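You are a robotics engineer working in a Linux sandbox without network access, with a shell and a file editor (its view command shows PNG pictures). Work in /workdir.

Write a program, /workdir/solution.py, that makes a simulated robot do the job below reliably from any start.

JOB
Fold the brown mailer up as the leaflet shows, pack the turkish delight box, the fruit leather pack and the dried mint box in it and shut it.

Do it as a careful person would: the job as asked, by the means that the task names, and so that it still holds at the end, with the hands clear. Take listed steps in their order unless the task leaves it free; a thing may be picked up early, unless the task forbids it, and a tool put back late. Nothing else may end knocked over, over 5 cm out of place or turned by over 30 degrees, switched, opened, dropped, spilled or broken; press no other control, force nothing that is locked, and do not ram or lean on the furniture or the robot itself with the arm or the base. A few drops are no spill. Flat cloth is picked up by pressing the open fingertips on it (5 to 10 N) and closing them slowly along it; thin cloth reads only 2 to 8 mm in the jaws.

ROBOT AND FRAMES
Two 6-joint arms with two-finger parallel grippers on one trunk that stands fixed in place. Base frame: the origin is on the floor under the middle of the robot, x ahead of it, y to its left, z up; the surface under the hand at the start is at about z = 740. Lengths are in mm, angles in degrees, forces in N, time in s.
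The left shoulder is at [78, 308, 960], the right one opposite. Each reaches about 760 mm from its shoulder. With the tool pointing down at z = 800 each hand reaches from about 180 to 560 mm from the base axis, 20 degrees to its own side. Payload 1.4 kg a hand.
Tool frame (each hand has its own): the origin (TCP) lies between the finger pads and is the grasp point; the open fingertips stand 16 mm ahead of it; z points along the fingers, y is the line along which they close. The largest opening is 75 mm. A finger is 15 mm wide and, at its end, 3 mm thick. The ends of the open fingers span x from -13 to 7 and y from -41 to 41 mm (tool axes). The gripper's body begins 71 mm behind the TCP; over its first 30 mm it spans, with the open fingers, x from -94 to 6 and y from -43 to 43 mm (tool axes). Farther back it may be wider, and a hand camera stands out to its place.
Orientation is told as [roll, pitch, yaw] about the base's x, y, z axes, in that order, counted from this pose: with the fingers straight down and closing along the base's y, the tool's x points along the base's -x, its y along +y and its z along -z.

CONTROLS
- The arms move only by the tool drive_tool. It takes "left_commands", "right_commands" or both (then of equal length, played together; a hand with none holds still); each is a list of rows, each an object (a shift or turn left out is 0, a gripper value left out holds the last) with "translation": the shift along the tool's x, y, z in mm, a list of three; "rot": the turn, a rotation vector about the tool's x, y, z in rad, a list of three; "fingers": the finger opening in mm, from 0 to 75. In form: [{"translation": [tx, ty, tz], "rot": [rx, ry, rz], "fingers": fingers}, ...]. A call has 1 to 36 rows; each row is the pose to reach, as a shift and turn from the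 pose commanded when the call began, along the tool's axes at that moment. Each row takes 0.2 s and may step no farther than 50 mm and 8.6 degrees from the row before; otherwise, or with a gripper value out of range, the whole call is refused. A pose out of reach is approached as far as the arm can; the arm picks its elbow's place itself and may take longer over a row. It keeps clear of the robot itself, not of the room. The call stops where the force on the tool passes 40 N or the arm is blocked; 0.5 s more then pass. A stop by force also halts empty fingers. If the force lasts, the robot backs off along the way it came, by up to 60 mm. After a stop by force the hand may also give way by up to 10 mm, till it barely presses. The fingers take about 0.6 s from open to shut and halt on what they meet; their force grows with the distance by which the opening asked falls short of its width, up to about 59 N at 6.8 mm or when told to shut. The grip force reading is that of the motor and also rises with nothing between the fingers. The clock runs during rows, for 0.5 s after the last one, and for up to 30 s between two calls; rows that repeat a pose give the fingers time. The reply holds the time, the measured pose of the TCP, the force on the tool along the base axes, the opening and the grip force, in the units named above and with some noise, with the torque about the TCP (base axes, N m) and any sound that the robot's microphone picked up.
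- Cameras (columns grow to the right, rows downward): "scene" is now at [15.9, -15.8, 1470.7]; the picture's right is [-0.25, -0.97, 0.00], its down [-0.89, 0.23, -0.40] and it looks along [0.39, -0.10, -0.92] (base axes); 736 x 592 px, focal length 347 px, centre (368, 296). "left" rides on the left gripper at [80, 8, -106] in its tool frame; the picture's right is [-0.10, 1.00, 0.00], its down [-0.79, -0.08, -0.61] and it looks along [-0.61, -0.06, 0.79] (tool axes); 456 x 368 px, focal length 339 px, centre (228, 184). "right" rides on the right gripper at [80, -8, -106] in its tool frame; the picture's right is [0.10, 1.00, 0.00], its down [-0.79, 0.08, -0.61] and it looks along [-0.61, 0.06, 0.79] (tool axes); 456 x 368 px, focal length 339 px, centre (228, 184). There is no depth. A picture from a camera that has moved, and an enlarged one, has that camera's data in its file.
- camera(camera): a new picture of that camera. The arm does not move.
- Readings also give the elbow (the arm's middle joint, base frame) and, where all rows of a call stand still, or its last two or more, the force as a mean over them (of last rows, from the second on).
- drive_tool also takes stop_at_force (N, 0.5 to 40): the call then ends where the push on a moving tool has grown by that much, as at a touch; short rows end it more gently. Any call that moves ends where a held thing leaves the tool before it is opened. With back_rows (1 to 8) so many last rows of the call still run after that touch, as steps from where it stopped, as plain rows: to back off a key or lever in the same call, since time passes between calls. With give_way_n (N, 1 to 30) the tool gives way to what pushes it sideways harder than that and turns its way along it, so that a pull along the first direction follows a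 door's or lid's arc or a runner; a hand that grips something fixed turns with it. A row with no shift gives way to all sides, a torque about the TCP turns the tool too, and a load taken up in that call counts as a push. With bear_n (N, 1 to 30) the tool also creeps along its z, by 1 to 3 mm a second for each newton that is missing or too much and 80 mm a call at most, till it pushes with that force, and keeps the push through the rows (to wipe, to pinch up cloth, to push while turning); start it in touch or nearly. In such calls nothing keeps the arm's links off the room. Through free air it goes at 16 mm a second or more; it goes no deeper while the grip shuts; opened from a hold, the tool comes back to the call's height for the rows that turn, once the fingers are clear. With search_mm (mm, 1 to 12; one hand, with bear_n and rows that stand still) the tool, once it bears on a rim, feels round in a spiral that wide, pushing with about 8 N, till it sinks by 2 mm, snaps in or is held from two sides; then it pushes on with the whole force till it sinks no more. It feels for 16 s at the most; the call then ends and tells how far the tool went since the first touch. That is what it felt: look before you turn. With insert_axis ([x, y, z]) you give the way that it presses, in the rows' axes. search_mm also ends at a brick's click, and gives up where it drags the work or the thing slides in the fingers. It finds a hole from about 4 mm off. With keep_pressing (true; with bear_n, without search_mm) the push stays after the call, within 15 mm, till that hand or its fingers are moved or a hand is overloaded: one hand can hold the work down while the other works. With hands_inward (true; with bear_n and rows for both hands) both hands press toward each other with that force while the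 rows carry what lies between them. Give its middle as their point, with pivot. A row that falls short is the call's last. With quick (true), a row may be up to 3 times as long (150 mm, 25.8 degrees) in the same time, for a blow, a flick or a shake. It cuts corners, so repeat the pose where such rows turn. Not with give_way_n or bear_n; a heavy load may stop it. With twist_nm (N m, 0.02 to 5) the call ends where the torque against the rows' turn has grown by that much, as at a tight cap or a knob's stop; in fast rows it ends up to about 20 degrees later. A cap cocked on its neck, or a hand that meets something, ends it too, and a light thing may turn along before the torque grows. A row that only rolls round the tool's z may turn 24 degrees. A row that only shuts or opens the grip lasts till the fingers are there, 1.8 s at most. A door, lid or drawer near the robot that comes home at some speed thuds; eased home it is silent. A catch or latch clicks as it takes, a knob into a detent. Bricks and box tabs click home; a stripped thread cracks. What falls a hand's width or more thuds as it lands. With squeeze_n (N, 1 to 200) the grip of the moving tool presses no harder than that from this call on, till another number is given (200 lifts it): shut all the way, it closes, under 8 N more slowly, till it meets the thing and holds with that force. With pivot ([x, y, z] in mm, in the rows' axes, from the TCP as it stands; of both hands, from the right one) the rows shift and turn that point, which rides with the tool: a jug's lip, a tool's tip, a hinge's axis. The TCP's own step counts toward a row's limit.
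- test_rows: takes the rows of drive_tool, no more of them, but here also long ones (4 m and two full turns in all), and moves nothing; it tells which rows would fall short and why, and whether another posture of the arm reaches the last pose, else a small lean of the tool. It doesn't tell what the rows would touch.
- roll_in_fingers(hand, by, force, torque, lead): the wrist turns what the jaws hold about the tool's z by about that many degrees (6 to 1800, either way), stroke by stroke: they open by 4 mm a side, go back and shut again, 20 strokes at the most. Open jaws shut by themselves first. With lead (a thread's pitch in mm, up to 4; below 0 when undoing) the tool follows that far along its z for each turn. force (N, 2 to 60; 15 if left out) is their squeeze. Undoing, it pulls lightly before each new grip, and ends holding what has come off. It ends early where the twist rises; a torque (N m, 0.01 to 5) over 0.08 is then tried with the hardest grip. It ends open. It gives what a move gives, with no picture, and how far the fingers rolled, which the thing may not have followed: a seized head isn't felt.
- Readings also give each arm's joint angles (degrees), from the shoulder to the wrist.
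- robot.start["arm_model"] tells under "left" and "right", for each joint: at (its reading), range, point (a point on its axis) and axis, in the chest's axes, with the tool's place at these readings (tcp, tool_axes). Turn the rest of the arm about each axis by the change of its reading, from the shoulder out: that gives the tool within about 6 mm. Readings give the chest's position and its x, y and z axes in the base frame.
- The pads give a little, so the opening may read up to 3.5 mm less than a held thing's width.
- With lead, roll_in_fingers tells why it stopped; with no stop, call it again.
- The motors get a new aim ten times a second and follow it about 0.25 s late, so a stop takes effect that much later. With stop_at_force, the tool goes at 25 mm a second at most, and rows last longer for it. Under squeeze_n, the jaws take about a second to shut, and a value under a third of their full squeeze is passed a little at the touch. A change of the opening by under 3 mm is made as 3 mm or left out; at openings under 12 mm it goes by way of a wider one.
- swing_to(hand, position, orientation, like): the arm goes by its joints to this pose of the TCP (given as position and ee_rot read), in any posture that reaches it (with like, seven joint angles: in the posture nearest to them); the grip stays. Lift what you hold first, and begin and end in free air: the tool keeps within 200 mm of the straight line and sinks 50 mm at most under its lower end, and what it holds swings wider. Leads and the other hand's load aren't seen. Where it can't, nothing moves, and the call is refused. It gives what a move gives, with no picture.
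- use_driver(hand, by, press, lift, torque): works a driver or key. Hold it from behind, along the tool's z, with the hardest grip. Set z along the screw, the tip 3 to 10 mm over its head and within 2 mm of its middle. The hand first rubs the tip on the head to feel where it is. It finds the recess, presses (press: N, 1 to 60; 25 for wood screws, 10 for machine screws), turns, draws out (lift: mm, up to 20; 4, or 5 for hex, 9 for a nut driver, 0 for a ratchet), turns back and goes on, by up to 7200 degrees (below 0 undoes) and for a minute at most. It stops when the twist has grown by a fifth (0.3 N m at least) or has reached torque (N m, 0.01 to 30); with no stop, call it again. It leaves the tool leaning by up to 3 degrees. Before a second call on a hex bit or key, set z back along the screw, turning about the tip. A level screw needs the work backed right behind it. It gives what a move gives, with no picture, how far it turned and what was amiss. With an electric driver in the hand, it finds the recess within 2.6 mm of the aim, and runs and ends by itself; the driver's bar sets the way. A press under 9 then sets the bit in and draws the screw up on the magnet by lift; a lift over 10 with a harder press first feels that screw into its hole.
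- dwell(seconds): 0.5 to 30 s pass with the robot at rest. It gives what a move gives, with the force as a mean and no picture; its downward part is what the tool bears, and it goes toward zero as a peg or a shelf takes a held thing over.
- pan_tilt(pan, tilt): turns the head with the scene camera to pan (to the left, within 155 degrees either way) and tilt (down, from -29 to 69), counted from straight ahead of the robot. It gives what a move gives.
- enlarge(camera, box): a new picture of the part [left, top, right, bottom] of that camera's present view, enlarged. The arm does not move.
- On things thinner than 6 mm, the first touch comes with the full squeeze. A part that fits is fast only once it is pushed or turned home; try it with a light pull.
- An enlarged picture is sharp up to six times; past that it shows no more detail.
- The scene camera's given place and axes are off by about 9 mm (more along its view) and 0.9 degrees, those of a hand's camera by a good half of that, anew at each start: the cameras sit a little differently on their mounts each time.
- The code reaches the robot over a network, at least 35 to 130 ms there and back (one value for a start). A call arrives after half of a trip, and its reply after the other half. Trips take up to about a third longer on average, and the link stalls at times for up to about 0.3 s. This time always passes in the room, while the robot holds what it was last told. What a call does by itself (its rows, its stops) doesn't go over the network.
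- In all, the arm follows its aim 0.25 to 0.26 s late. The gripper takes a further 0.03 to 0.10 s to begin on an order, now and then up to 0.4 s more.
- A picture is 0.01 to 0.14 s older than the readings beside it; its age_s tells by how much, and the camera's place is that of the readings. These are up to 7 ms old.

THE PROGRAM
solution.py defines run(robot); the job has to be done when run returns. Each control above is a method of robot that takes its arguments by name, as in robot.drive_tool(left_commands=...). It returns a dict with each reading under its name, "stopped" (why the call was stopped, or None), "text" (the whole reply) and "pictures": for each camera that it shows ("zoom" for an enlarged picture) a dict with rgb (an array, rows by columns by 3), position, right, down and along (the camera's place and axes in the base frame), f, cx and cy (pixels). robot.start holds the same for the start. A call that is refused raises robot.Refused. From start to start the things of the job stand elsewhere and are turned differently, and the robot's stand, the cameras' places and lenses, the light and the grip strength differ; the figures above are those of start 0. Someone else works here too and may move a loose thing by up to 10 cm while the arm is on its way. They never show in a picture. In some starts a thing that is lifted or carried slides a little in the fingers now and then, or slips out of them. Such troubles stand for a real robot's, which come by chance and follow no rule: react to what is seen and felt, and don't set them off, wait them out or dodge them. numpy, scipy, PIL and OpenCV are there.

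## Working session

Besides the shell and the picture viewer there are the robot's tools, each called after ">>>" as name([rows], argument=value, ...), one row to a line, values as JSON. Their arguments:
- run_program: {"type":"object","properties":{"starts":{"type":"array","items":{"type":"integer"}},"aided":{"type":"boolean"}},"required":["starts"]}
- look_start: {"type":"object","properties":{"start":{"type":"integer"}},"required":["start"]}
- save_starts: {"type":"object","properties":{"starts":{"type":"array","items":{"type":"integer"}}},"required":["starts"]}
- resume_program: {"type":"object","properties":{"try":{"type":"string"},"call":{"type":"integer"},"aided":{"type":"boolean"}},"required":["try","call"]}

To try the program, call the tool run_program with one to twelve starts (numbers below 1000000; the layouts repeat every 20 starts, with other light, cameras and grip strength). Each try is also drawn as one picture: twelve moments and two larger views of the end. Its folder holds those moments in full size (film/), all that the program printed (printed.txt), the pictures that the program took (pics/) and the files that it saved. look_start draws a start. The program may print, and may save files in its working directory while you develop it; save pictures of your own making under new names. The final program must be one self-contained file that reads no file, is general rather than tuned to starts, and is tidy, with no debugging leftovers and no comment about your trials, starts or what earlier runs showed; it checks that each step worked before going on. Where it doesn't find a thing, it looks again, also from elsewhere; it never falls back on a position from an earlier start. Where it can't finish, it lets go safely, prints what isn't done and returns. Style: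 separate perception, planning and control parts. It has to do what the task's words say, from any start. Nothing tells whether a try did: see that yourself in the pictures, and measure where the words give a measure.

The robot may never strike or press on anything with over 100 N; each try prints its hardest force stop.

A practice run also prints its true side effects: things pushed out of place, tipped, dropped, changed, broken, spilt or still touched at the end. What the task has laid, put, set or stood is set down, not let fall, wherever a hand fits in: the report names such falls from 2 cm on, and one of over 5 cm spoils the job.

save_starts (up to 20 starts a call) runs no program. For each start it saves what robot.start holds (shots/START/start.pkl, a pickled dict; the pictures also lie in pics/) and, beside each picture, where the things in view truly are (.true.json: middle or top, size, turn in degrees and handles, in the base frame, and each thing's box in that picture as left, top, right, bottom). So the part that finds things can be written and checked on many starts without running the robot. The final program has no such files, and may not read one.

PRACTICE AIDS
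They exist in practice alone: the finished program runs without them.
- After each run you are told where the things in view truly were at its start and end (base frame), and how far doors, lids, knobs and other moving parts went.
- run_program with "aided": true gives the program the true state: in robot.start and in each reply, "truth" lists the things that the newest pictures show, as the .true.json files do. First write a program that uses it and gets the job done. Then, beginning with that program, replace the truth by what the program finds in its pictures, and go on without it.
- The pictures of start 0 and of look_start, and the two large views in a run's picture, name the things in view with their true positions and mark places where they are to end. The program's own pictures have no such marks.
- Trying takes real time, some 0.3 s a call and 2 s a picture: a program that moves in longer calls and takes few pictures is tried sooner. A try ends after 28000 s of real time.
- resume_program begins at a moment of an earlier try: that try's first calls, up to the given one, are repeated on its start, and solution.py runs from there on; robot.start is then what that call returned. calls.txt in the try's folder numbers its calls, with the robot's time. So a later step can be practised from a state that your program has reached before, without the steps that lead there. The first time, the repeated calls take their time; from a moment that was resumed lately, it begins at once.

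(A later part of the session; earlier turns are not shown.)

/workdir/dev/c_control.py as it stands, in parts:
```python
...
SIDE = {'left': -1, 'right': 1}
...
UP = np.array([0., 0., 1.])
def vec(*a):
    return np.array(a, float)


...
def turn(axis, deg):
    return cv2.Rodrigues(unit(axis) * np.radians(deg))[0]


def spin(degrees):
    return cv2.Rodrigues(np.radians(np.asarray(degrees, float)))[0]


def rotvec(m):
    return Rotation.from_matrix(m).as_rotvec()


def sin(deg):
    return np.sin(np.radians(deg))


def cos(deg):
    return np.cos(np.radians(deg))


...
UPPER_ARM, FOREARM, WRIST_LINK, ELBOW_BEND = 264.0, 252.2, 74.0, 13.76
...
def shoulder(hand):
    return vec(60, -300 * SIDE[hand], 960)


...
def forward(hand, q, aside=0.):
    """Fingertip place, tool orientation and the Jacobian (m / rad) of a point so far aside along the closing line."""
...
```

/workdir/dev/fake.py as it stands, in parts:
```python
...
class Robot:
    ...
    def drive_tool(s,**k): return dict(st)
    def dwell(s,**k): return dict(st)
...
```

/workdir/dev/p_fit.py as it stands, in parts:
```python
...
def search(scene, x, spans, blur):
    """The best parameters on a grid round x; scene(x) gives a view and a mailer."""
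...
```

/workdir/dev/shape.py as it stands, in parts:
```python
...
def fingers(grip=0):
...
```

```bash
cd /workdir; cat > dev/t_cal5.py <<'E'
exec(open('/workdir/dev/t_cal4.py').read().split('def res')[0])
for name,use in (('none',[]),('base shift',[0,1,2]),('tool shift',[3,4,5]),('base tilt',[6,7]),('gains',[8,9,10,11,12,13]),('lean2',[14,15])):
  out=[];X=[]
  for i,a in enumerate(arms):
    R_=[r for r in rows if r[0]==i]
    def res(x,raw=False):
        e=[]; z=np.zeros(16); z[use]=x[9:]
        for _,h,q,d,g,tip,R,mid,sd in R_:
            t,Rm,_=forward(h,q+x[:6]-vec(.16,0,0,.06,.03,0)*d+vec(0,0,0,.6,0,0)*g+z[8:14]*.01*(q-vec(30,25,90,60,90,0)))
            B=spin(vec(z[6],z[7],0)*.2); t=B@(t-shoulder(h))+shoulder(h)+z[:3]+Rm@z[3:6]; Rm=B@Rm
            o=vec(cos(SIDE[h]*q[0]),sin(SIDE[h]*q[0]),0); B=turn(o,z[14]*.2); t=B@(t-shoulder(h))+shoulder(h)+z[15]*np.cross(UP,o); Rm=B@Rm
            e.append(np.r_[np.degrees(rotvec(R@(Rm@spin(x[6:9])).T)),tip+R@mid-Rm@vec(4.8,0,-.3)-t])
        e=np.array(e)
        return e if raw else np.r_[(e/np.r_[.25,.25,.2,1,1,1]).ravel(),x/np.r_[[4]*6,[.4]*3,[6]*len(use)]]
    x=least_squares(res,np.zeros(9+len(use)),loss='soft_l1').x; e=res(x,True); out.append(np.sqrt((e[:,3:]**2).sum(1).mean())); X.append(x[9:])
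  print(name,np.array(out),np.mean(out).round(2),'\n    ',*[X[i] for i in (1,4,5,8,9)])
E
python3 dev/t_cal5.py
```

```text
none [1.51 5.54 1.83 1.83 2.39 3.67 1.71 2.02 2.27 2.97 1.6  1.94] 2.44 
     [] [] [] [] []
base shift [1.42 3.04 1.6  1.52 1.61 2.92 1.64 1.99 1.56 2.58 1.57 1.66] 1.93 
     [14.05  0.06  5.23] [ 9.67 -2.08  1.6 ] [-10.01   2.09  -3.86] [ 5.43 -1.74  1.63] [ 4.82 -1.02  0.22]
tool shift [1.41 4.62 1.76 1.83 2.24 2.96 1.49 1.66 2.02 2.72 1.4  1.87] 2.17 
     [0.19 0.45 6.99] [-1.13  1.87  1.72] [-0.1   0.17 -4.92] [ 1.73  1.38 -2.36] [-1.18 -0.87  1.76]
base tilt [1.52 5.39 1.48 1.73 2.25 3.53 1.65 1.82 2.09 2.73 1.17 1.71] 2.25 
     [ 2.74 -3.55] [ 0.26 -2.41] [-3.57 -6.44] [-0.19 -2.42] [-1.88 -6.57]
gains [1.49 3.83 1.64 1.78 1.7  2.96 1.63 1.81 1.93 2.67 1.57 1.72] 2.06 
     [-1.54 -2.62  0.3   1.63  1.55  0.33] [-0.71 -1.58  0.45 -1.79 -0.33  0.21] [ 1.34 -0.58 -2.23 -3.97 -0.92 -0.08] [-0.71  1.21  1.92  1.45  0.32  0.22] [-0.44 -0.41 -0.25 -2.87  0.25 -0.1 ]
lean2 [1.72 5.63 1.81 1.77 2.45 3.92 1.77 1.99 2.31 2.95 1.49 1.8 ] 2.47 
     [-1.81 -2.95] [0.41 3.56] [-1.77  7.2 ] [1.49 2.99] [-4.14  1.21]
```

```bash
cd /workdir; cat > dev/t_cal5.py <<'E'
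exec(open('/workdir/dev/t_cal4.py').read().split('def res')[0])
G=dict(j=range(0,6),bs=range(6,9),ts=range(9,12),bt=range(12,14),len=range(14,17),rb=range(17,20),rt=range(20,23),play=range(23,29))
SG=np.r_[[4]*6,[10]*6,[1.5]*2,[6]*3,[4]*6,[.2]*6]
for name in sys.argv[1:]:
  use=[i for n in name.split('+') for i in G[n]]; out=[];X=[];ro=[]
  for i,a in enumerate(arms):
    R_=[r for r in rows if r[0]==i]
    def res(x,raw=False):
        global UPPER_ARM,FOREARM,WRIST_LINK
        e=[]; z=np.zeros(29); z[use]=x[3:]; UPPER_ARM,FOREARM,WRIST_LINK=vec(264,252.2,74)+z[14:17]
        for _,h,q,d,g,tip,R,mid,sd in R_:
            t,Rm,_=forward(h,q+z[:6]-(vec(.16,0,0,.06,.03,0)+z[23:])*d+vec(0,0,0,.6,0,0)*g)
            B=spin(vec(z[12],z[13],0)); t=B@(t-shoulder(h))+shoulder(h)+z[6:9]+Rm@z[9:12]; Rm=spin(z[17:20])@B@Rm@spin(z[20:23])
            e.append(np.r_[np.degrees(rotvec(R@(Rm@spin(x[:3])).T)),tip+R@mid-Rm@vec(4.8,0,-.3)-t])
        e=np.array(e)
        return e if raw else np.r_[(e/np.r_[.25,.25,.2,1,1,1]).ravel(),x/np.r_[[.4]*3,SG[use]]]
    x=least_squares(res,np.zeros(3+len(use)),loss='soft_l1').x; e=res(x,True); out.append(np.sqrt((e[:,3:]**2).sum(1).mean())); X.append(x[3:]); ro.append(np.sqrt((e[:,:3]**2).sum(1).mean()))
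  print(name,np.array(out),np.mean(out).round(2),np.mean(ro).round(2),*['\n    '+str(X[i].round(1)) for i in (1,4,5)])
E
python3 dev/t_cal5.py bs+ts+rb+rt j+bs+ts j+bs+bt j+bs+ts+bt j+len j+bs+rb j+bs+ts+bt+len+play
```

```text
bs+ts+rb+rt [2.58 4.63 1.86 2.21 3.52 3.07 1.65 1.82 2.98 3.1  1.67 2.14] 2.6 0.49 
    [  4.9 -11.8  10.7   0.4   3.5   9.6  -3.3   2.3   1.5  -0.3  -0.2   2.8] 
    [ 6.4 13.   0.1  0.7 -3.2  2.1  3.5  2.1 -0.3  0.3  0.8 -2.7] 
    [-2.8  1.6 -1.  -0.1 -0.7 -3.4 -0.9 -2.2  0.9  0.1  0.1  2.7]
j+bs+ts [1.42 2.47 1.44 1.51 1.36 2.85 1.5  1.61 1.18 2.32 1.36 1.6 ] 1.72 0.36 
    [-0.1  0.4  2.4  1.1  1.4  1.3 17.   1.9  6.4  1.4  0.7 -3.8] 
    [-0.9  0.6 -0.1  4.   0.9  1.6 10.4 -5.5 -4.5  0.5  1.2 -4. ] 
    [-0.1 -0.5 -0.8 -0.1  1.8  1.6 -8.7  3.  -5.3 -0.6  0.2 -1.3]
j+bs+bt [1.26 3.05 1.24 1.26 1.28 2.29 1.4  1.8  1.24 2.41 1.15 1.24] 1.64 0.31 
    [ 0.   1.   1.1  2.4  1.   1.5 15.3 -0.8  5.2 -0.2 -0.8] 
    [-0.3  1.2 -0.3  3.4  0.1  1.6 12.3  0.3  2.7  0.7 -0.6] 
    [ 0.   0.8 -1.1 -0.2  1.1  1.8 -9.2  0.8 -3.2 -0.2 -1.2]
j+bs+ts+bt [1.23 2.36 1.13 1.26 1.04 2.16 1.25 1.5  0.72 2.22 0.9  1.23] 1.42 0.31 
    [ 0.1  0.7  2.8  1.1  1.   1.4 18.5  2.1  4.8  1.6  0.1 -5.2 -0.2 -0.9] 
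    [-0.5  0.8 -0.   3.8  0.   2.  12.6 -2.5 -3.2  0.8  1.5 -3.2  0.6 -0.8] 
    [ 0.   0.4 -0.4 -0.4  1.1  1.8 -7.6  1.9 -4.7 -0.3 -0.3 -1.9 -0.2 -1.2]
j+len [1.47 5.14 1.63 1.83 2.02 3.68 1.67 1.93 1.57 2.74 1.57 1.92] 2.26 0.41 
    [-1.2  1.1 -1.6  4.6  1.6  0.1  4.8  8.   4.3] 
    [-1.5  1.2 -0.3  3.8  0.9  0.7  4.3  8.1 -0.4] 
    [ 0.9 -0.4  0.6 -1.7  1.6  3.3 -0.4 -3.9 -1.3]
j+bs+rb [1.2  3.01 1.54 1.4  1.42 2.46 1.43 1.86 1.36 2.32 1.53 1.48] 1.75 0.31 
    [ 0.2  0.8  1.3  1.9  0.9  1.6 16.4 -2.2  8.7 -0.5 -0.6 -0. ] 
    [-0.5  1.1 -0.5  3.5  0.3  1.4 11.3  0.5  1.1  0.7 -0.2  0.2] 
    [-0.1  0.9 -1.1 -0.4  1.   1.9 -8.6  0.3  2.  -0.4 -1.1  0.2]
j+bs+ts+bt+len+play [1.11 2.17 1.03 1.12 0.98 2.06 1.15 1.36 0.67 2.15 0.85 1.13] 1.32 0.3 
    [ 0.1  1.   2.9  0.7  0.9  1.4 17.9  1.6  8.7  1.7  0.7 -5.  -0.3 -1.  -0.3  0.9  1.  -0.   0.2  0.1  0.  -0.   0. ] 
    [-0.5  0.7  0.9  3.4  0.1  2.  12.9 -2.4 -3.5  0.6  1.3 -2.7  0.3 -1.   1.4  1.6 -0.9 -0.   0.   0.1 -0.   0.   0. ] 
    [ 0.   0.4 -0.7 -0.1  1.1  1.8 -7.2  2.  -2.3  0.1  0.1 -2.4 -0.2 -1.3 -3.4  1.   0.7 -0.  -0.1 -0.1  0.   0.1  0. ]
```

```bash
cd /workdir; python3 - <<'E'
s=open('dev/t_cal5.py').read()
s=s.replace("play=range(23,29))","play=range(23,29),al=[29],sag=range(30,34))").replace("[.2]*6]","[.2]*6,1,.2,.3,2,2]").replace("np.zeros(29)","np.zeros(34)").replace("z[23:])*d+vec(0,0,0,.6,0,0)*g)","z[23:29])*d+(vec(0,0,0,.6,0,0)+np.r_[0,z[30:34],0])*g); t0=forward(h,q)[0]; t=t-z[29]*(t-t0)")
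s=s.replace("X[i].round(1)","X[i].round(2)")
open('dev/t_cal5.py','w').write(s)
E
python3 dev/t_cal5.py j+al j+al+bs j+al+sag j+bs+sag j+al+bs+ts+bt
```

```text
j+al [1.34 5.26 1.8  1.84 2.19 3.45 1.62 1.94 2.01 2.7  1.65 1.93] 2.31 0.42 
    [-1.61  2.82 -3.52  4.96  1.68 -0.15  0.19] 
    [-1.94  3.13 -3.72  5.44  0.85  0.22  0.21] 
    [ 1.   -1.48  1.41 -1.43  1.67  3.25  0.23]
j+al+bs [1.26 2.92 1.6  1.48 1.51 2.38 1.53 1.95 1.46 2.46 1.68 1.65] 1.82 0.35 
    [-0.3   0.25  1.89  1.83  1.45  1.4   0.16 13.75  0.07  6.46] 
    [-0.93  0.91 -0.33  4.02  0.89  1.48  0.19  9.25 -1.34 -0.36] 
    [-0.49  1.1  -2.58  0.15  1.96  1.58  0.46 -9.36  1.47 -0.96]
j+al+sag [1.4  4.71 1.53 1.83 2.08 3.33 1.59 1.74 1.91 2.38 1.52 1.84] 2.15 0.41 
    [-1.2   4.42 -4.54  4.73  1.68  0.25  0.05 -0.19  0.22 -1.59 -3.59] 
    [-1.85  3.72 -3.28  5.46  0.8   0.11  0.18 -0.06 -0.13  1.   -0.21] 
    [ 1.02 -2.85  1.51 -1.41  1.64  2.93  0.25  0.17  0.01  2.45  2.3 ]
j+bs+sag [1.35 2.88 1.58 1.51 1.54 2.83 1.57 1.69 1.33 2.34 1.51 1.51] 1.8 0.36 
    [-0.05  1.57 -0.58  1.44  1.39  1.53 13.81 -0.63 10.3  -0.06  0.45 -0.22 -1.14] 
    [-0.71  1.51 -0.94  3.56  0.86  1.35 10.12 -2.28  2.88 -0.02  0.11  0.59  0.71] 
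    [ -0.1    0.34  -1.86  -0.22   1.77   1.92 -10.28   1.78  -2.64  -0.04   0.15  -0.04  -0.03]
j+al+bs+ts+bt [1.21 2.12 1.08 1.25 1.03 2.05 1.17 1.5  0.72 2.18 0.89 1.23] 1.37 0.31 
    [-0.04  0.56  3.71  0.47  1.03  1.26  0.18 17.24  1.67  4.82  1.76  0.7  -4.71 -0.15 -0.98] 
    [-0.5   0.78  0.07  3.82  0.02  1.95  0.05 12.4  -2.05 -3.12  0.82  1.27 -2.86  0.59 -0.79] 
    [-0.11  0.95 -0.61 -0.79  1.34  1.67  0.28 -7.73  1.7  -2.67 -0.44  0.17 -1.48 -0.07 -1.08]
```

```bash
cd /workdir
mkdir -p src; cat > src/a_geometry.py <<'E'
"""Folds the brown mailer up, packs the three things in it and shuts it.

The parts, in order: geometry, the mailer, control, perception, planning, the job.
Lengths are in mm, angles in degrees, forces in N. "Tip" is the point between the ends of the fingers.
"""
import copy
import itertools
import re
from collections import namedtuple

import cv2
import numpy as np
from scipy.ndimage import gaussian_filter1d
from scipy.optimize import least_squares
from scipy.spatial.transform import Rotation

HANDS = ('left', 'right')
SIDE = {'left': -1, 'right': 1}
OTHER = {'left': 'right', 'right': 'left'}
UP = np.array([0., 0., 1.])
TABLE = 740.


class Failure(Exception):
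    """A step that could not be done."""


# ================================================================== geometry

def vec(*a):
    return np.array(a, float)


def unit(a):
    a = np.asarray(a, float)
    return a / np.linalg.norm(a)


def sin(deg):
    return np.sin(np.radians(deg))


def cos(deg):
    return np.cos(np.radians(deg))


def cross(a, b):
    return vec(a[1] * b[2] - a[2] * b[1], a[2] * b[0] - a[0] * b[2], a[0] * b[1] - a[1] * b[0])


def spin(degrees):
    """The rotation matrix of a rotation vector."""
    return cv2.Rodrigues(np.radians(np.asarray(degrees, float)))[0]


def spin_of(rot):
    return Rotation.from_matrix(rot).as_rotvec(degrees=True)


def turn(axis, deg):
    return spin(unit(axis) * deg)


def wrapped(deg, period=360):
    return (deg + period / 2) % period - period / 2


def tool_axes(along, camera_side):
    """Tool orientation from the way the fingers point and the side that its camera is on."""
    z = unit(along)
    x = unit(np.asarray(camera_side, float) - np.dot(camera_side, z) * z)
    return np.column_stack([x, cross(z, x), z])


def inside(outline, points):
    """How far points lie inside a convex outline."""
    along = np.roll(outline, -1, 0)[:, :2] - outline[:, :2]
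    normal = np.column_stack([-along[:, 1], along[:, 0]]) / np.linalg.norm(along, axis=1)[:, None]
    normal *= np.sign(normal[0] @ (outline.mean(0) - outline[0])[:2])
    return (points[..., :2] @ normal.T - (outline[:, :2] * normal).sum(1)).min(-1)


Way = namedtuple('Way', 'tip rot grip force point', defaults=(None, None, (0, 0, 0), (0, 0, 0)))
Way.__doc__ = 'A pose of the tip, the opening, and the force that a point of the tool (counted from the tip) shall exert.'

E
cat > src/b_mailer.py <<'E'

# ================================================================ the mailer

CARD = 3.
Panel = namedtuple('Panel', 'parent hinge out outline')


def _panels():
    """The blank laid flat: u to the right, v toward the lid. Each panel turns up about its hinge."""
    def mirrored(half):
        return half + [(-u, v) for u, v in half[::-1]]
    table = {
        'base': (None, (0, 0), (0, 0), mirrored([(93.4, -56.5), (93.4, 56.5)])),
        'front wall': ('base', (0, -56.5), (0, -1), mirrored([(90, -56.5), (90, -121.5)])),
        'back wall': ('base', (0, 56.5), (0, 1), mirrored([(90, 56.5), (90, 121.5)])),
        'lid': ('back wall', (0, 121.5), (0, 1), mirrored([(81.7, 121.5), (81.7, 231.8)])),
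        'tuck flap': ('lid', (0, 231.8), (0, 1), mirrored([(77.2, 231.8), (77.2, 271), (71.5, 285), (57, 291)]))}
    ear = [(90, 120), (118, 117.6), (142.2, 103.8), (142.2, 63.5), (138.4, 59.6), (90, 59.5)]
    wing = [(81.7, 124.4), (90, 125.6), (99.6, 129.7), (110, 136.8), (118.7, 145.6), (127.5, 156.8), (137, 170.3),
            (137, 205), (81.7, 224.4)]
    for hand, s in SIDE.items():
        for name, parent, hinge, outline in (
                (' front ear', 'front wall', 90, [(u, -v) for u, v in ear]),
                (' back ear', 'back wall', 90, ear),
                (' lid wing', 'lid', 81.7, wing),
                (' outer wall', 'base', 93.4, [(93.4, -58), (158.3, -58), (158.3, 58), (93.4, 58)]),
                (' wall top', hand + ' outer wall', 158.3, [(158.3, -56), (165.2, -56), (165.2, 56), (158.3, 56)]),
                (' inner wall', hand + ' wall top', 165.2, [(165.2, -54), (227.5, -50.7), (227.5, 50.7), (165.2, 54)])):
            table[hand + name] = (parent, (s * hinge, 0), (s, 0), [(s * u, v) for u, v in outline])
    return {name: Panel(parent, vec(*hinge, 0), vec(*out, 0), np.array([(u, v, 0) for u, v in outline], float))
            for name, (parent, hinge, out, outline) in table.items()}


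PANELS = _panels()


def side_angles(hand, outer, top, inner):
    return {hand + ' outer wall': outer, hand + ' wall top': top, hand + ' inner wall': inner}


def sprung_back(angle):
    """Where a crease comes to rest after it was held at this angle for some seconds."""
    return .635 * (angle - 12)


class Mailer:
    """Where the middle of the base lies, how it is turned, and how far each crease is bent."""

    def __init__(self, x, y, yaw, angles=None, lift=0.):
        self.origin, self.yaw, self.angles = vec(x, y, TABLE + lift), yaw, dict(angles or {})
        self.axes = turn(UP, yaw)
        self._places = {'base': (self.axes, self.origin + CARD / 2 * UP)}

    @property
    def pose(self):
        return vec(*self.origin[:2], self.yaw)

    def angle(self, name):
        return self.angles.get(name, 0.)

    def bent(self, angles):
        return Mailer(*self.pose, {**self.angles, **angles}, self.origin[2] - TABLE)

    def put(self, pose, lift=0.):
        return Mailer(*pose, self.angles, lift)

    def towards(self, other, count):
        """States that lead evenly from this one to another."""
        return [Mailer(*(self.pose + t * (other.pose - self.pose)),
                       {name: self.angle(name) + t * (other.angle(name) - self.angle(name)) for name in PANELS})
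                for t in np.arange(1, count + 1) / count]

    def distance(self, other):
        """How far the corners of the base lie from those of another state."""
        return np.linalg.norm(self.origin - other.origin) + 110 * np.radians(abs(wrapped(self.yaw - other.yaw)))

    def place(self, name):
        """Rotation and shift that take a flat panel, with z counted from its middle layer, to its present place."""
        if name not in self._places:
            panel = PANELS[name]
            rot, shift = self.place(panel.parent)
            fold = turn(cross(panel.out, UP), self.angle(name))
            self._places[name] = rot @ fold, shift + rot @ (panel.hinge - fold @ panel.hinge)
        return self._places[name]

    def on(self, name, points):
        rot, shift = self.place(name)
        return np.asarray(points, float) @ rot.T + shift

    def at(self, u, v, z):
        return self.origin + self.axes @ vec(u, v, z)

    def local(self, points):
        return (np.asarray(points) - self.origin) @ self.axes

    def tool(self, along, camera_side):
        return self.axes @ tool_axes(along, camera_side)

    def way(self, place, rot=None, grip=None, force=(0, 0, 0), point=(0, 0, 0)):
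        return Way(self.at(*place), rot, grip, self.axes @ vec(*force), point)

E
cat > src/c_control.py <<'E'

# =================================================================== control

UPPER_ARM, FOREARM, WRIST_LINK, ELBOW_BEND = 264., 252.2, 74., 13.76
TIP = vec(0, 0, 16)                                    # from the TCP, in tool axes
WRIST = vec(-44.1, 0, -182.3)                          # from the tip, as are the next two
PALM = vec(6, 0, -87)
HULL = np.array([(x, y, z) for x, z in ((-94, -87), (-94, -110), (6, -87)) for y in (-43, 43)]
                + [(98, 0, -118), (-75, 0, -210), (-10, 0, -210), (0, 0, 0)], float)
POINTING_DOWN = np.diag([-1., 1., -1.])
JOINT_RANGE = np.array([[-148, 173], [-88, 118], [24, 175], [-88, 88], [2, 178], [-118, 118]], float)
JOINT_STIFFNESS = vec(80, 80, 80, 11, 11, 11)          # N m / rad
JOINT_FRICTION = vec(.3, .65, .45, .4, .4, .1)         # degrees by which a motor trails its command
JOINT_PLAY = vec(.16, 0, 0, .06, .03, 0)               # degrees by which a link trails its motor
LONGEST_LEAD = 80                                      # mm that the command may run ahead of the tool


class Linkage:
    """The geometry of one arm. Its errors are those of the six joints' zeros and of the shoulder's place."""

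    def __init__(self, hand, errors=np.zeros(9)):
        self.hand, self.zero = hand, errors[:6]
        self.shoulder = vec(60, -300 * SIDE[hand], 960) + errors[6:9]

    def inverse(self, tip, rot):
        """The motor angles for a pose, or None out of reach."""
        s, z = SIDE[self.hand], rot[:, 2]
        wrist = tip + rot @ WRIST - self.shoulder
        swing = np.degrees(np.arctan2(wrist[1], wrist[0]))
        out, across = vec(cos(swing), sin(swing), 0), vec(-sin(swing), cos(swing), 0)
        link = unit(z - (z @ across) * across)
        joint = wrist - WRIST_LINK * link
        r, h = joint @ out - 20, joint[2]
        d = np.hypot(r, h)
        if not UPPER_ARM - FOREARM < d < UPPER_ARM + FOREARM:
            return None
        lift = 90 - np.degrees(np.arctan2(h, r) + np.arccos((UPPER_ARM ** 2 + d * d - FOREARM ** 2) / (2 * UPPER_ARM * d)))
        elbow = 180 + ELBOW_BEND - np.degrees(np.arccos((UPPER_ARM ** 2 + FOREARM ** 2 - d * d) / (2 * UPPER_ARM * FOREARM)))
        pitch = 180 - np.degrees(np.arctan2(link @ out, -link[2])) - lift - elbow
        yaw = 90 - s * np.degrees(np.arctan2(z @ across, z @ link))
        x = cross(across, link)
        roll = s * np.degrees(np.arctan2(rot[:, 0] @ cross(z, x), rot[:, 0] @ x))
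        return vec(s * swing, lift, elbow, pitch, yaw, roll) - self.zero

    def forward(self, angles, point=(0, 0, 0)):
        """The tip, the tool's orientation, and the Jacobian (m / rad) of a point of the tool."""
        s, q = SIDE[self.hand], angles + self.zero
        out, across = vec(cos(s * q[0]), sin(s * q[0]), 0), vec(-sin(s * q[0]), cos(s * q[0]), 0)

        def link(deg):
            return sin(deg) * out + cos(deg) * UP
        lift = self.shoulder + 20 * out
        elbow = lift + UPPER_ARM * link(q[1])
        pitch = elbow + FOREARM * link(q[1] + q[2] - ELBOW_BEND)
        last = link(q[1] + q[2] + q[3])
        wrist = pitch + WRIST_LINK * last
        z = cos(s * (90 - q[4])) * last + sin(s * (90 - q[4])) * across
        unrolled = cross(across, last)
        x = cos(s * q[5]) * unrolled + sin(s * q[5]) * cross(z, unrolled)
        rot = np.column_stack([x, cross(z, x), z])
        tip = wrist - rot @ WRIST
        axes = (self.shoulder, s * UP), (lift, across), (elbow, across), (pitch, across), (wrist, s * unrolled), (wrist, s * z)
        return tip, rot, np.column_stack([cross(axis, tip + rot @ point - on) / 1000 for on, axis in axes])

    def margin(self, tip, rot):
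        """How far the joints stay from their limits."""
        q = self.inverse(tip, rot)
        return -90. if q is None else min((q - JOINT_RANGE[:, 0]).min(), (JOINT_RANGE[:, 1] - q).min())

    def solve(self, way):
        """The motor angles for a way, with the tool leaned outward or inward as little as is needed to get there."""
        across = cross(way.tip - self.shoulder, UP)
        for lean in sorted(np.arange(-30, 60, .5), key=abs):
            rot = turn(across, lean) @ way.rot
            if self.margin(way.tip, rot) >= 3:
                return self.inverse(way.tip, rot)
        raise Failure('%s is out of reach of the %s hand' % (np.round(way.tip), self.hand))


class Arms:
    """Moves the tips along paths, aiming off by what friction, sag and the wanted force bend the soft joints."""

    def __init__(self, robot):
        self.robot, self.reading, self.sounds = robot, robot.start, ''
        self.nominal = {hand: Linkage(hand) for hand in HANDS}
        self.linkage = dict(self.nominal)
        self.trim = {hand: np.zeros(6) for hand in HANDS}
        self.drift = {hand: np.zeros(6) for hand in HANDS}
        self.command = {hand: self.told_pose(hand) for hand in HANDS}
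        self.goal = {hand: Way(*self.pose(hand), self.width(hand), np.zeros(3), np.zeros(3)) for hand in HANDS}

    def told_pose(self, hand):
        rot = Rotation.from_euler('xyz', self.reading[hand + '_ee_rot'], degrees=True).as_matrix() @ POINTING_DOWN
        return np.array(self.reading[hand + '_position']) + rot @ TIP, rot

    def motors(self, hand):
        angles = self.nominal[hand].inverse(*self.told_pose(hand))
        return np.delete(self.reading[hand + '_joint angles'], 2) if angles is None else angles

    def joints(self, hand):
        return self.motors(hand) - JOINT_PLAY * self.drift[hand] / JOINT_FRICTION

    def pose(self, hand):
        return self.linkage[hand].forward(self.joints(hand))[:2]

    def width(self, hand):
        return float(np.clip(self.reading[hand + '_gripper_width'], 0, 75))

    def recalibrate(self, hand, errors):
        angles = self.linkage[hand].solve(self.goal[hand])
        self.linkage[hand] = Linkage(hand, errors)
        tip, rot, _ = self.linkage[hand].forward(angles)
        self.goal[hand] = self.goal[hand]._replace(tip=tip, rot=rot)

    def settle(self, hand):
        """In free air: from now on aim off by as much as the hand has come to rest off its goal."""
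        self.trim[hand] = np.clip(self.trim[hand] + self.linkage[hand].solve(self.goal[hand]) - self.joints(hand), -3, 3)

    def wait(self, seconds):
        self.reading = self.robot.dwell(seconds=seconds)
        self.sounds += ' '.join(re.findall('heard:.*', self.reading['text']))

    def swing(self, hand, *ways, start=None):
        """A path through these ways along which the joints turn evenly and the hand does not dip."""
        def lowest(tip, rot):
            return (tip + HULL @ rot.T)[:, 2].min()
        path, a, linkage = [], start or self.goal[hand], self.linkage[hand]
        for b in ways:
            q0, q1 = linkage.solve(a), linkage.solve(b)
            floor = min(lowest(a.tip, a.rot), lowest(b.tip, b.rot))
            count = int(np.abs(q1 - q0).max() / 10) + 1
            for t in np.arange(1, count) / count:
                tip, rot, _ = linkage.forward(q0 + t * (q1 - q0))
                path.append(Way(tip + max(0, floor - lowest(tip, rot)) * UP, rot, b.grip))
            path.append(b)
            a = b
        return path

    def move(self, paths, step=35, rest=0, **options):
        """Play {hand: [Way, ...]} at up to step mm a row, then rest for so many rows."""
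        steps = {hand: self._steps(hand, path, step) for hand, path in paths.items()}
        count = max(len(s) for s in steps.values()) + rest
        steps = {hand: s + s[-1:] * (count - len(s)) for hand, s in steps.items()}
        self.sounds = ''
        for _ in range(6):
            steps = self._play(steps, options)
            if not steps:
                return
            if 'left the tool' not in self.reading['stopped']:
                break
        for hand in HANDS:
            self.goal[hand] = Way(*self.pose(hand), self.goal[hand].grip, np.zeros(3), np.zeros(3))
        raise Failure(self.reading['stopped'])

    def _steps(self, hand, path, step):
        steps, a = [], self.goal[hand]
        for b in path:
            b = Way(vec(*b.tip), a.rot if b.rot is None else b.rot, a.grip if b.grip is None else b.grip, vec(*b.force), vec(*b.point))
            twist = spin_of(a.rot.T @ b.rot)
            count = int(np.ceil(max(1, np.linalg.norm(b.tip - a.tip) / step, np.linalg.norm(b.force - a.force) / (1 + step / 6),
                                    np.linalg.norm(twist) / min(7, 2 + step / 3), abs(b.grip - a.grip) / 25)))
            for t in np.arange(1, count + 1) / count:
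                steps.append(Way(a.tip + t * (b.tip - a.tip), a.rot @ spin(t * twist), a.grip + t * (b.grip - a.grip),
                                 a.force + t * (b.force - a.force), a.point + t * (b.point - a.point)))
            a = b
        return steps

    def _aims(self, hand, steps):
        """For each row: the pose to command, the way that it serves, and the allowance for friction."""
        linkage = self.linkage[hand]
        aims, drift, before, (tip0, rot0) = [], self.drift[hand], linkage.solve(self.goal[hand]), self.command[hand]
        for way in steps:
            q = linkage.solve(way)
            drift = np.clip(drift + 3 * (q - before), -JOINT_FRICTION, JOINT_FRICTION)
            before = q
            jacobian = linkage.forward(q, way.point)[2]
            bend = jacobian.T @ way.force / JOINT_STIFFNESS
            bend = np.degrees(bend) * min(1, LONGEST_LEAD / (1000 * np.linalg.norm(jacobian @ bend) + 1e-6))
            q = q + drift * (1 + JOINT_PLAY / JOINT_FRICTION) + self.trim[hand] + bend
            tip, rot, _ = self.nominal[hand].forward(np.clip(q, JOINT_RANGE[:, 0] - [0, 0, 6, 0, 0, 0], JOINT_RANGE[:, 1]))
            twist = spin_of(rot0.T @ rot)
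            count = int(np.ceil(max(1, np.linalg.norm(tip - tip0) / 46, np.linalg.norm(twist) / 8.3)))
            aims += [(tip0 + t * (tip - tip0), rot0 @ spin(t * twist), way, drift) for t in np.arange(1, count + 1) / count]
            tip0, rot0 = tip, rot
        return aims

    def _play(self, steps, options):
        """Drive through the steps. After a stop, return those that are left, for both hands."""
        aims = {hand: self._aims(hand, s) for hand, s in steps.items()}
        count = max(len(a) for a in aims.values())
        aims = {hand: a + a[-1:] * (count - len(a)) for hand, a in aims.items()}
        for first in range(0, count, 36):
            rows = {}
            for hand, a in aims.items():
                tip0, rot0 = self.command[hand]
                rows[hand + '_commands'] = [
                    {'translation': (rot0.T @ (tip - rot @ TIP - tip0) + TIP).tolist(),
                     'rot': np.radians(spin_of(rot0.T @ rot)).tolist(), 'fingers': float(np.clip(way.grip, 0, 75))}
                    for tip, rot, way, _ in a[first:first + 36]]
            self.reading = self.robot.drive_tool(**rows, **options)
            self.sounds += ' '.join(re.findall('heard:.*', self.reading['text']))
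            stop = re.search(r'row (\d+)', self.reading['stopped'] or '')
            last = min(count, first + (int(stop[1]) if stop else 36)) - 1
            for hand, a in aims.items():
                tip, rot, self.goal[hand], self.drift[hand] = a[last]
                self.command[hand] = tip, rot
            if self.reading['stopped']:
                self.command = {hand: self.told_pose(hand) for hand in HANDS}
                return {hand: [a[2] for a in aims[hand][last:]] if hand in aims else [self.goal[hand]] for hand in HANDS}
        return None

E
python3 - <<'E'
for f in ('a_geometry','b_mailer','c_control'): exec(open(f'/workdir/src/{f}.py').read())
np.set_printoptions(precision=1, suppress=True, linewidth=200)
L=Linkage('right')
for q in ([0,-20,95,50,90,0],[0,-25,100,60,90,0],[-15,-20,95,70,90,0],[0,-15,90,80,90,0]):
    t,R,_=L.forward(vec(*q)); cam=vec(20,0,1475); print(q,t,R[:,2].round(2),cam+(t-cam)*735/(1475-t[2]),L.inverse(t,R))
E
```

```text
[0, -20, 95, 50, 90, 0] [ 395.4 -300.  1146.3] [ 0.8  0.  -0.6] [ 859.5 -670.8  740. ] [  0. -20.  95.  50.  90.   0.]
[0, -25, 100, 60, 90, 0] [ 339.6 -300.  1108.2] [ 0.7  0.  -0.7] [ 660.3 -601.1  740. ] [  0. -25. 100.  60.  90.   0.]
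[-15, -20, 95, 70, 90, 0] [ 312.8 -367.7 1094.2] [ 0.6 -0.1 -0.8] [ 585.  -709.7  740. ] [-15. -20.  95.  70.  90.  -0.]
[0, -15, 90, 80, 90, 0] [ 301.1 -300.  1085.4] [ 0.4  0.  -0.9] [ 550.4 -566.   740. ] [  0. -15.  90.  80.  90.   0.]
```

```bash
cd /workdir; ls -la . src dev | head -120; cat src/a_geometry.py
```

```text
.:
total 68
drwxr-xr-x 10 agent agent  4096 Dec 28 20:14 .
drwxr-xr-x 22 root  root   4096 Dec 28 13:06 ..
drwxr-xr-x  2 agent agent  4096 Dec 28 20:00 __pycache__
drwxr-xr-x  2 agent agent  4096 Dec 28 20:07 dev
-rwxr-xr-x  1 agent agent   617 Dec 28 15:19 mk.sh
drwxr-xr-x  2 agent agent  4096 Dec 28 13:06 pics
drwxr-xr-x 87 agent agent  4096 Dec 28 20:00 runs
drwxr-xr-x 22 agent agent  4096 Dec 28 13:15 shots
-rw-r--r--  1 agent agent 17029 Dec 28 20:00 solution.py
drwxr-xr-x  2 agent agent  4096 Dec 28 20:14 src
drwxr-xr-x  3 agent agent  4096 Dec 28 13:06 start0
drwxr-xr-x  2 agent agent  4096 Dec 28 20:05 tmp
-rwxr-xr-x  1 agent agent   188 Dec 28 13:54 z.sh

dev:
total 172
drwxr-xr-x  2 agent agent  4096 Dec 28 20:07 .
drwxr-xr-x 10 agent agent  4096 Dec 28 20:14 ..
-rw-r--r--  1 agent agent  3482 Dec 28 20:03 b_model.py
-rw-r--r--  1 agent agent 11811 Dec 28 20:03 c_control.py
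-rw-r--r--  1 agent agent  2734 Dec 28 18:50 d_aid.py
-rw-r--r--  1 agent agent   568 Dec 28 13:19 e1.py
-rw-r--r--  1 agent agent  1101 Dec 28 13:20 e2.py
-rw-r--r--  1 agent agent  1455 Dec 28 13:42 e3.py
-rw-r--r--  1 agent agent   567 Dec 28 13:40 e4.py
-rw-r--r--  1 agent agent 42005 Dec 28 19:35 f_fold.py
-rw-r--r--  1 agent agent  3091 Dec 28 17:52 fake.py
-rw-r--r--  1 agent agent  2647 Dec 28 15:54 geo.py
-rw-r--r--  1 agent agent   356 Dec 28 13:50 io.py
-rw-r--r--  1 agent agent  2393 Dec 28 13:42 kin.py
-rw-r--r--  1 agent agent  4594 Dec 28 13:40 lib0.py
-rw-r--r--  1 agent agent   459 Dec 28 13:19 mont.py
-rw-r--r--  1 agent agent 10968 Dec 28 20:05 p_fit.py
-rw-r--r--  1 agent agent  1029 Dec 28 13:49 rect.py
-rw-r--r--  1 agent agent  2309 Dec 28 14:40 shape.py
-rw-r--r--  1 agent agent  2494 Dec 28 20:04 t_cal.py
-rw-r--r--  1 agent agent  1277 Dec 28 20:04 t_cal2.py
-rw-r--r--  1 agent agent  1154 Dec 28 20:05 t_cal3.py
-rw-r--r--  1 agent agent  1606 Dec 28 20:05 t_cal4.py
-rw-r--r--  1 agent agent  1468 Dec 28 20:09 t_cal5.py
-rw-r--r--  1 agent agent   455 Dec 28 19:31 x.py
-rw-r--r--  1 agent agent  1976 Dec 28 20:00 x_cal.py

src:
total 32
drwxr-xr-x  2 agent agent  4096 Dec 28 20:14 .
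drwxr-xr-x 10 agent agent  4096 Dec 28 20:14 ..
-rw-r--r--  1 agent agent  2385 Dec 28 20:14 a_geometry.py
-rw-r--r--  1 agent agent  4561 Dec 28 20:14 b_mailer.py
-rw-r--r--  1 agent agent 11533 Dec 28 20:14 c_control.py
"""Folds the brown mailer up, packs the three things in it and shuts it.

The parts, in order: geometry, the mailer, control, perception, planning, the job.
Lengths are in mm, angles in degrees, forces in N. "Tip" is the point between the ends of the fingers.
"""
import copy
import itertools
import re
from collections import namedtuple

import cv2
import numpy as np
from scipy.ndimage import gaussian_filter1d
from scipy.optimize import least_squares
from scipy.spatial.transform import Rotation

HANDS = ('left', 'right')
SIDE = {'left': -1, 'right': 1}
OTHER = {'left': 'right', 'right': 'left'}
UP = np.array([0., 0., 1.])
TABLE = 740.


class Failure(Exception):
    """A step that could not be done."""


# ================================================================== geometry

def vec(*a):
    return np.array(a, float)


def unit(a):
    a = np.asarray(a, float)
    return a / np.linalg.norm(a)


def sin(deg):
    return np.sin(np.radians(deg))


def cos(deg):
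    return np.cos(np.radians(deg))


def cross(a, b):
    return vec(a[1] * b[2] - a[2] * b[1], a[2] * b[0] - a[0] * b[2], a[0] * b[1] - a[1] * b[0])


def spin(degrees):
    """The rotation matrix of a rotation vector."""
    return cv2.Rodrigues(np.radians(np.asarray(degrees, float)))[0]


def spin_of(rot):
    return Rotation.from_matrix(rot).as_rotvec(degrees=True)


def turn(axis, deg):
    return spin(unit(axis) * deg)


def wrapped(deg, period=360):
    return (deg + period / 2) % period - period / 2


def tool_axes(along, camera_side):
    """Tool orientation from the way the fingers point and the side that its camera is on."""
    z = unit(along)
    x = unit(np.asarray(camera_side, float) - np.dot(camera_side, z) * z)
    return np.column_stack([x, cross(z, x), z])


def inside(outline, points):
    """How far points lie inside a convex outline."""
    along = np.roll(outline, -1, 0)[:, :2] - outline[:, :2]
    normal = np.column_stack([-along[:, 1], along[:, 0]]) / np.linalg.norm(along, axis=1)[:, None]
    normal *= np.sign(normal[0] @ (outline.mean(0) - outline[0])[:2])
    return (points[..., :2] @ normal.T - (outline[:, :2] * normal).sum(1)).min(-1)


Way = namedtuple('Way', 'tip rot grip force point', defaults=(None, None, (0, 0, 0), (0, 0, 0)))
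Way.__doc__ = 'A pose of the tip, the opening, and the force that a point of the tool (counted from the tip) shall exert.'
```

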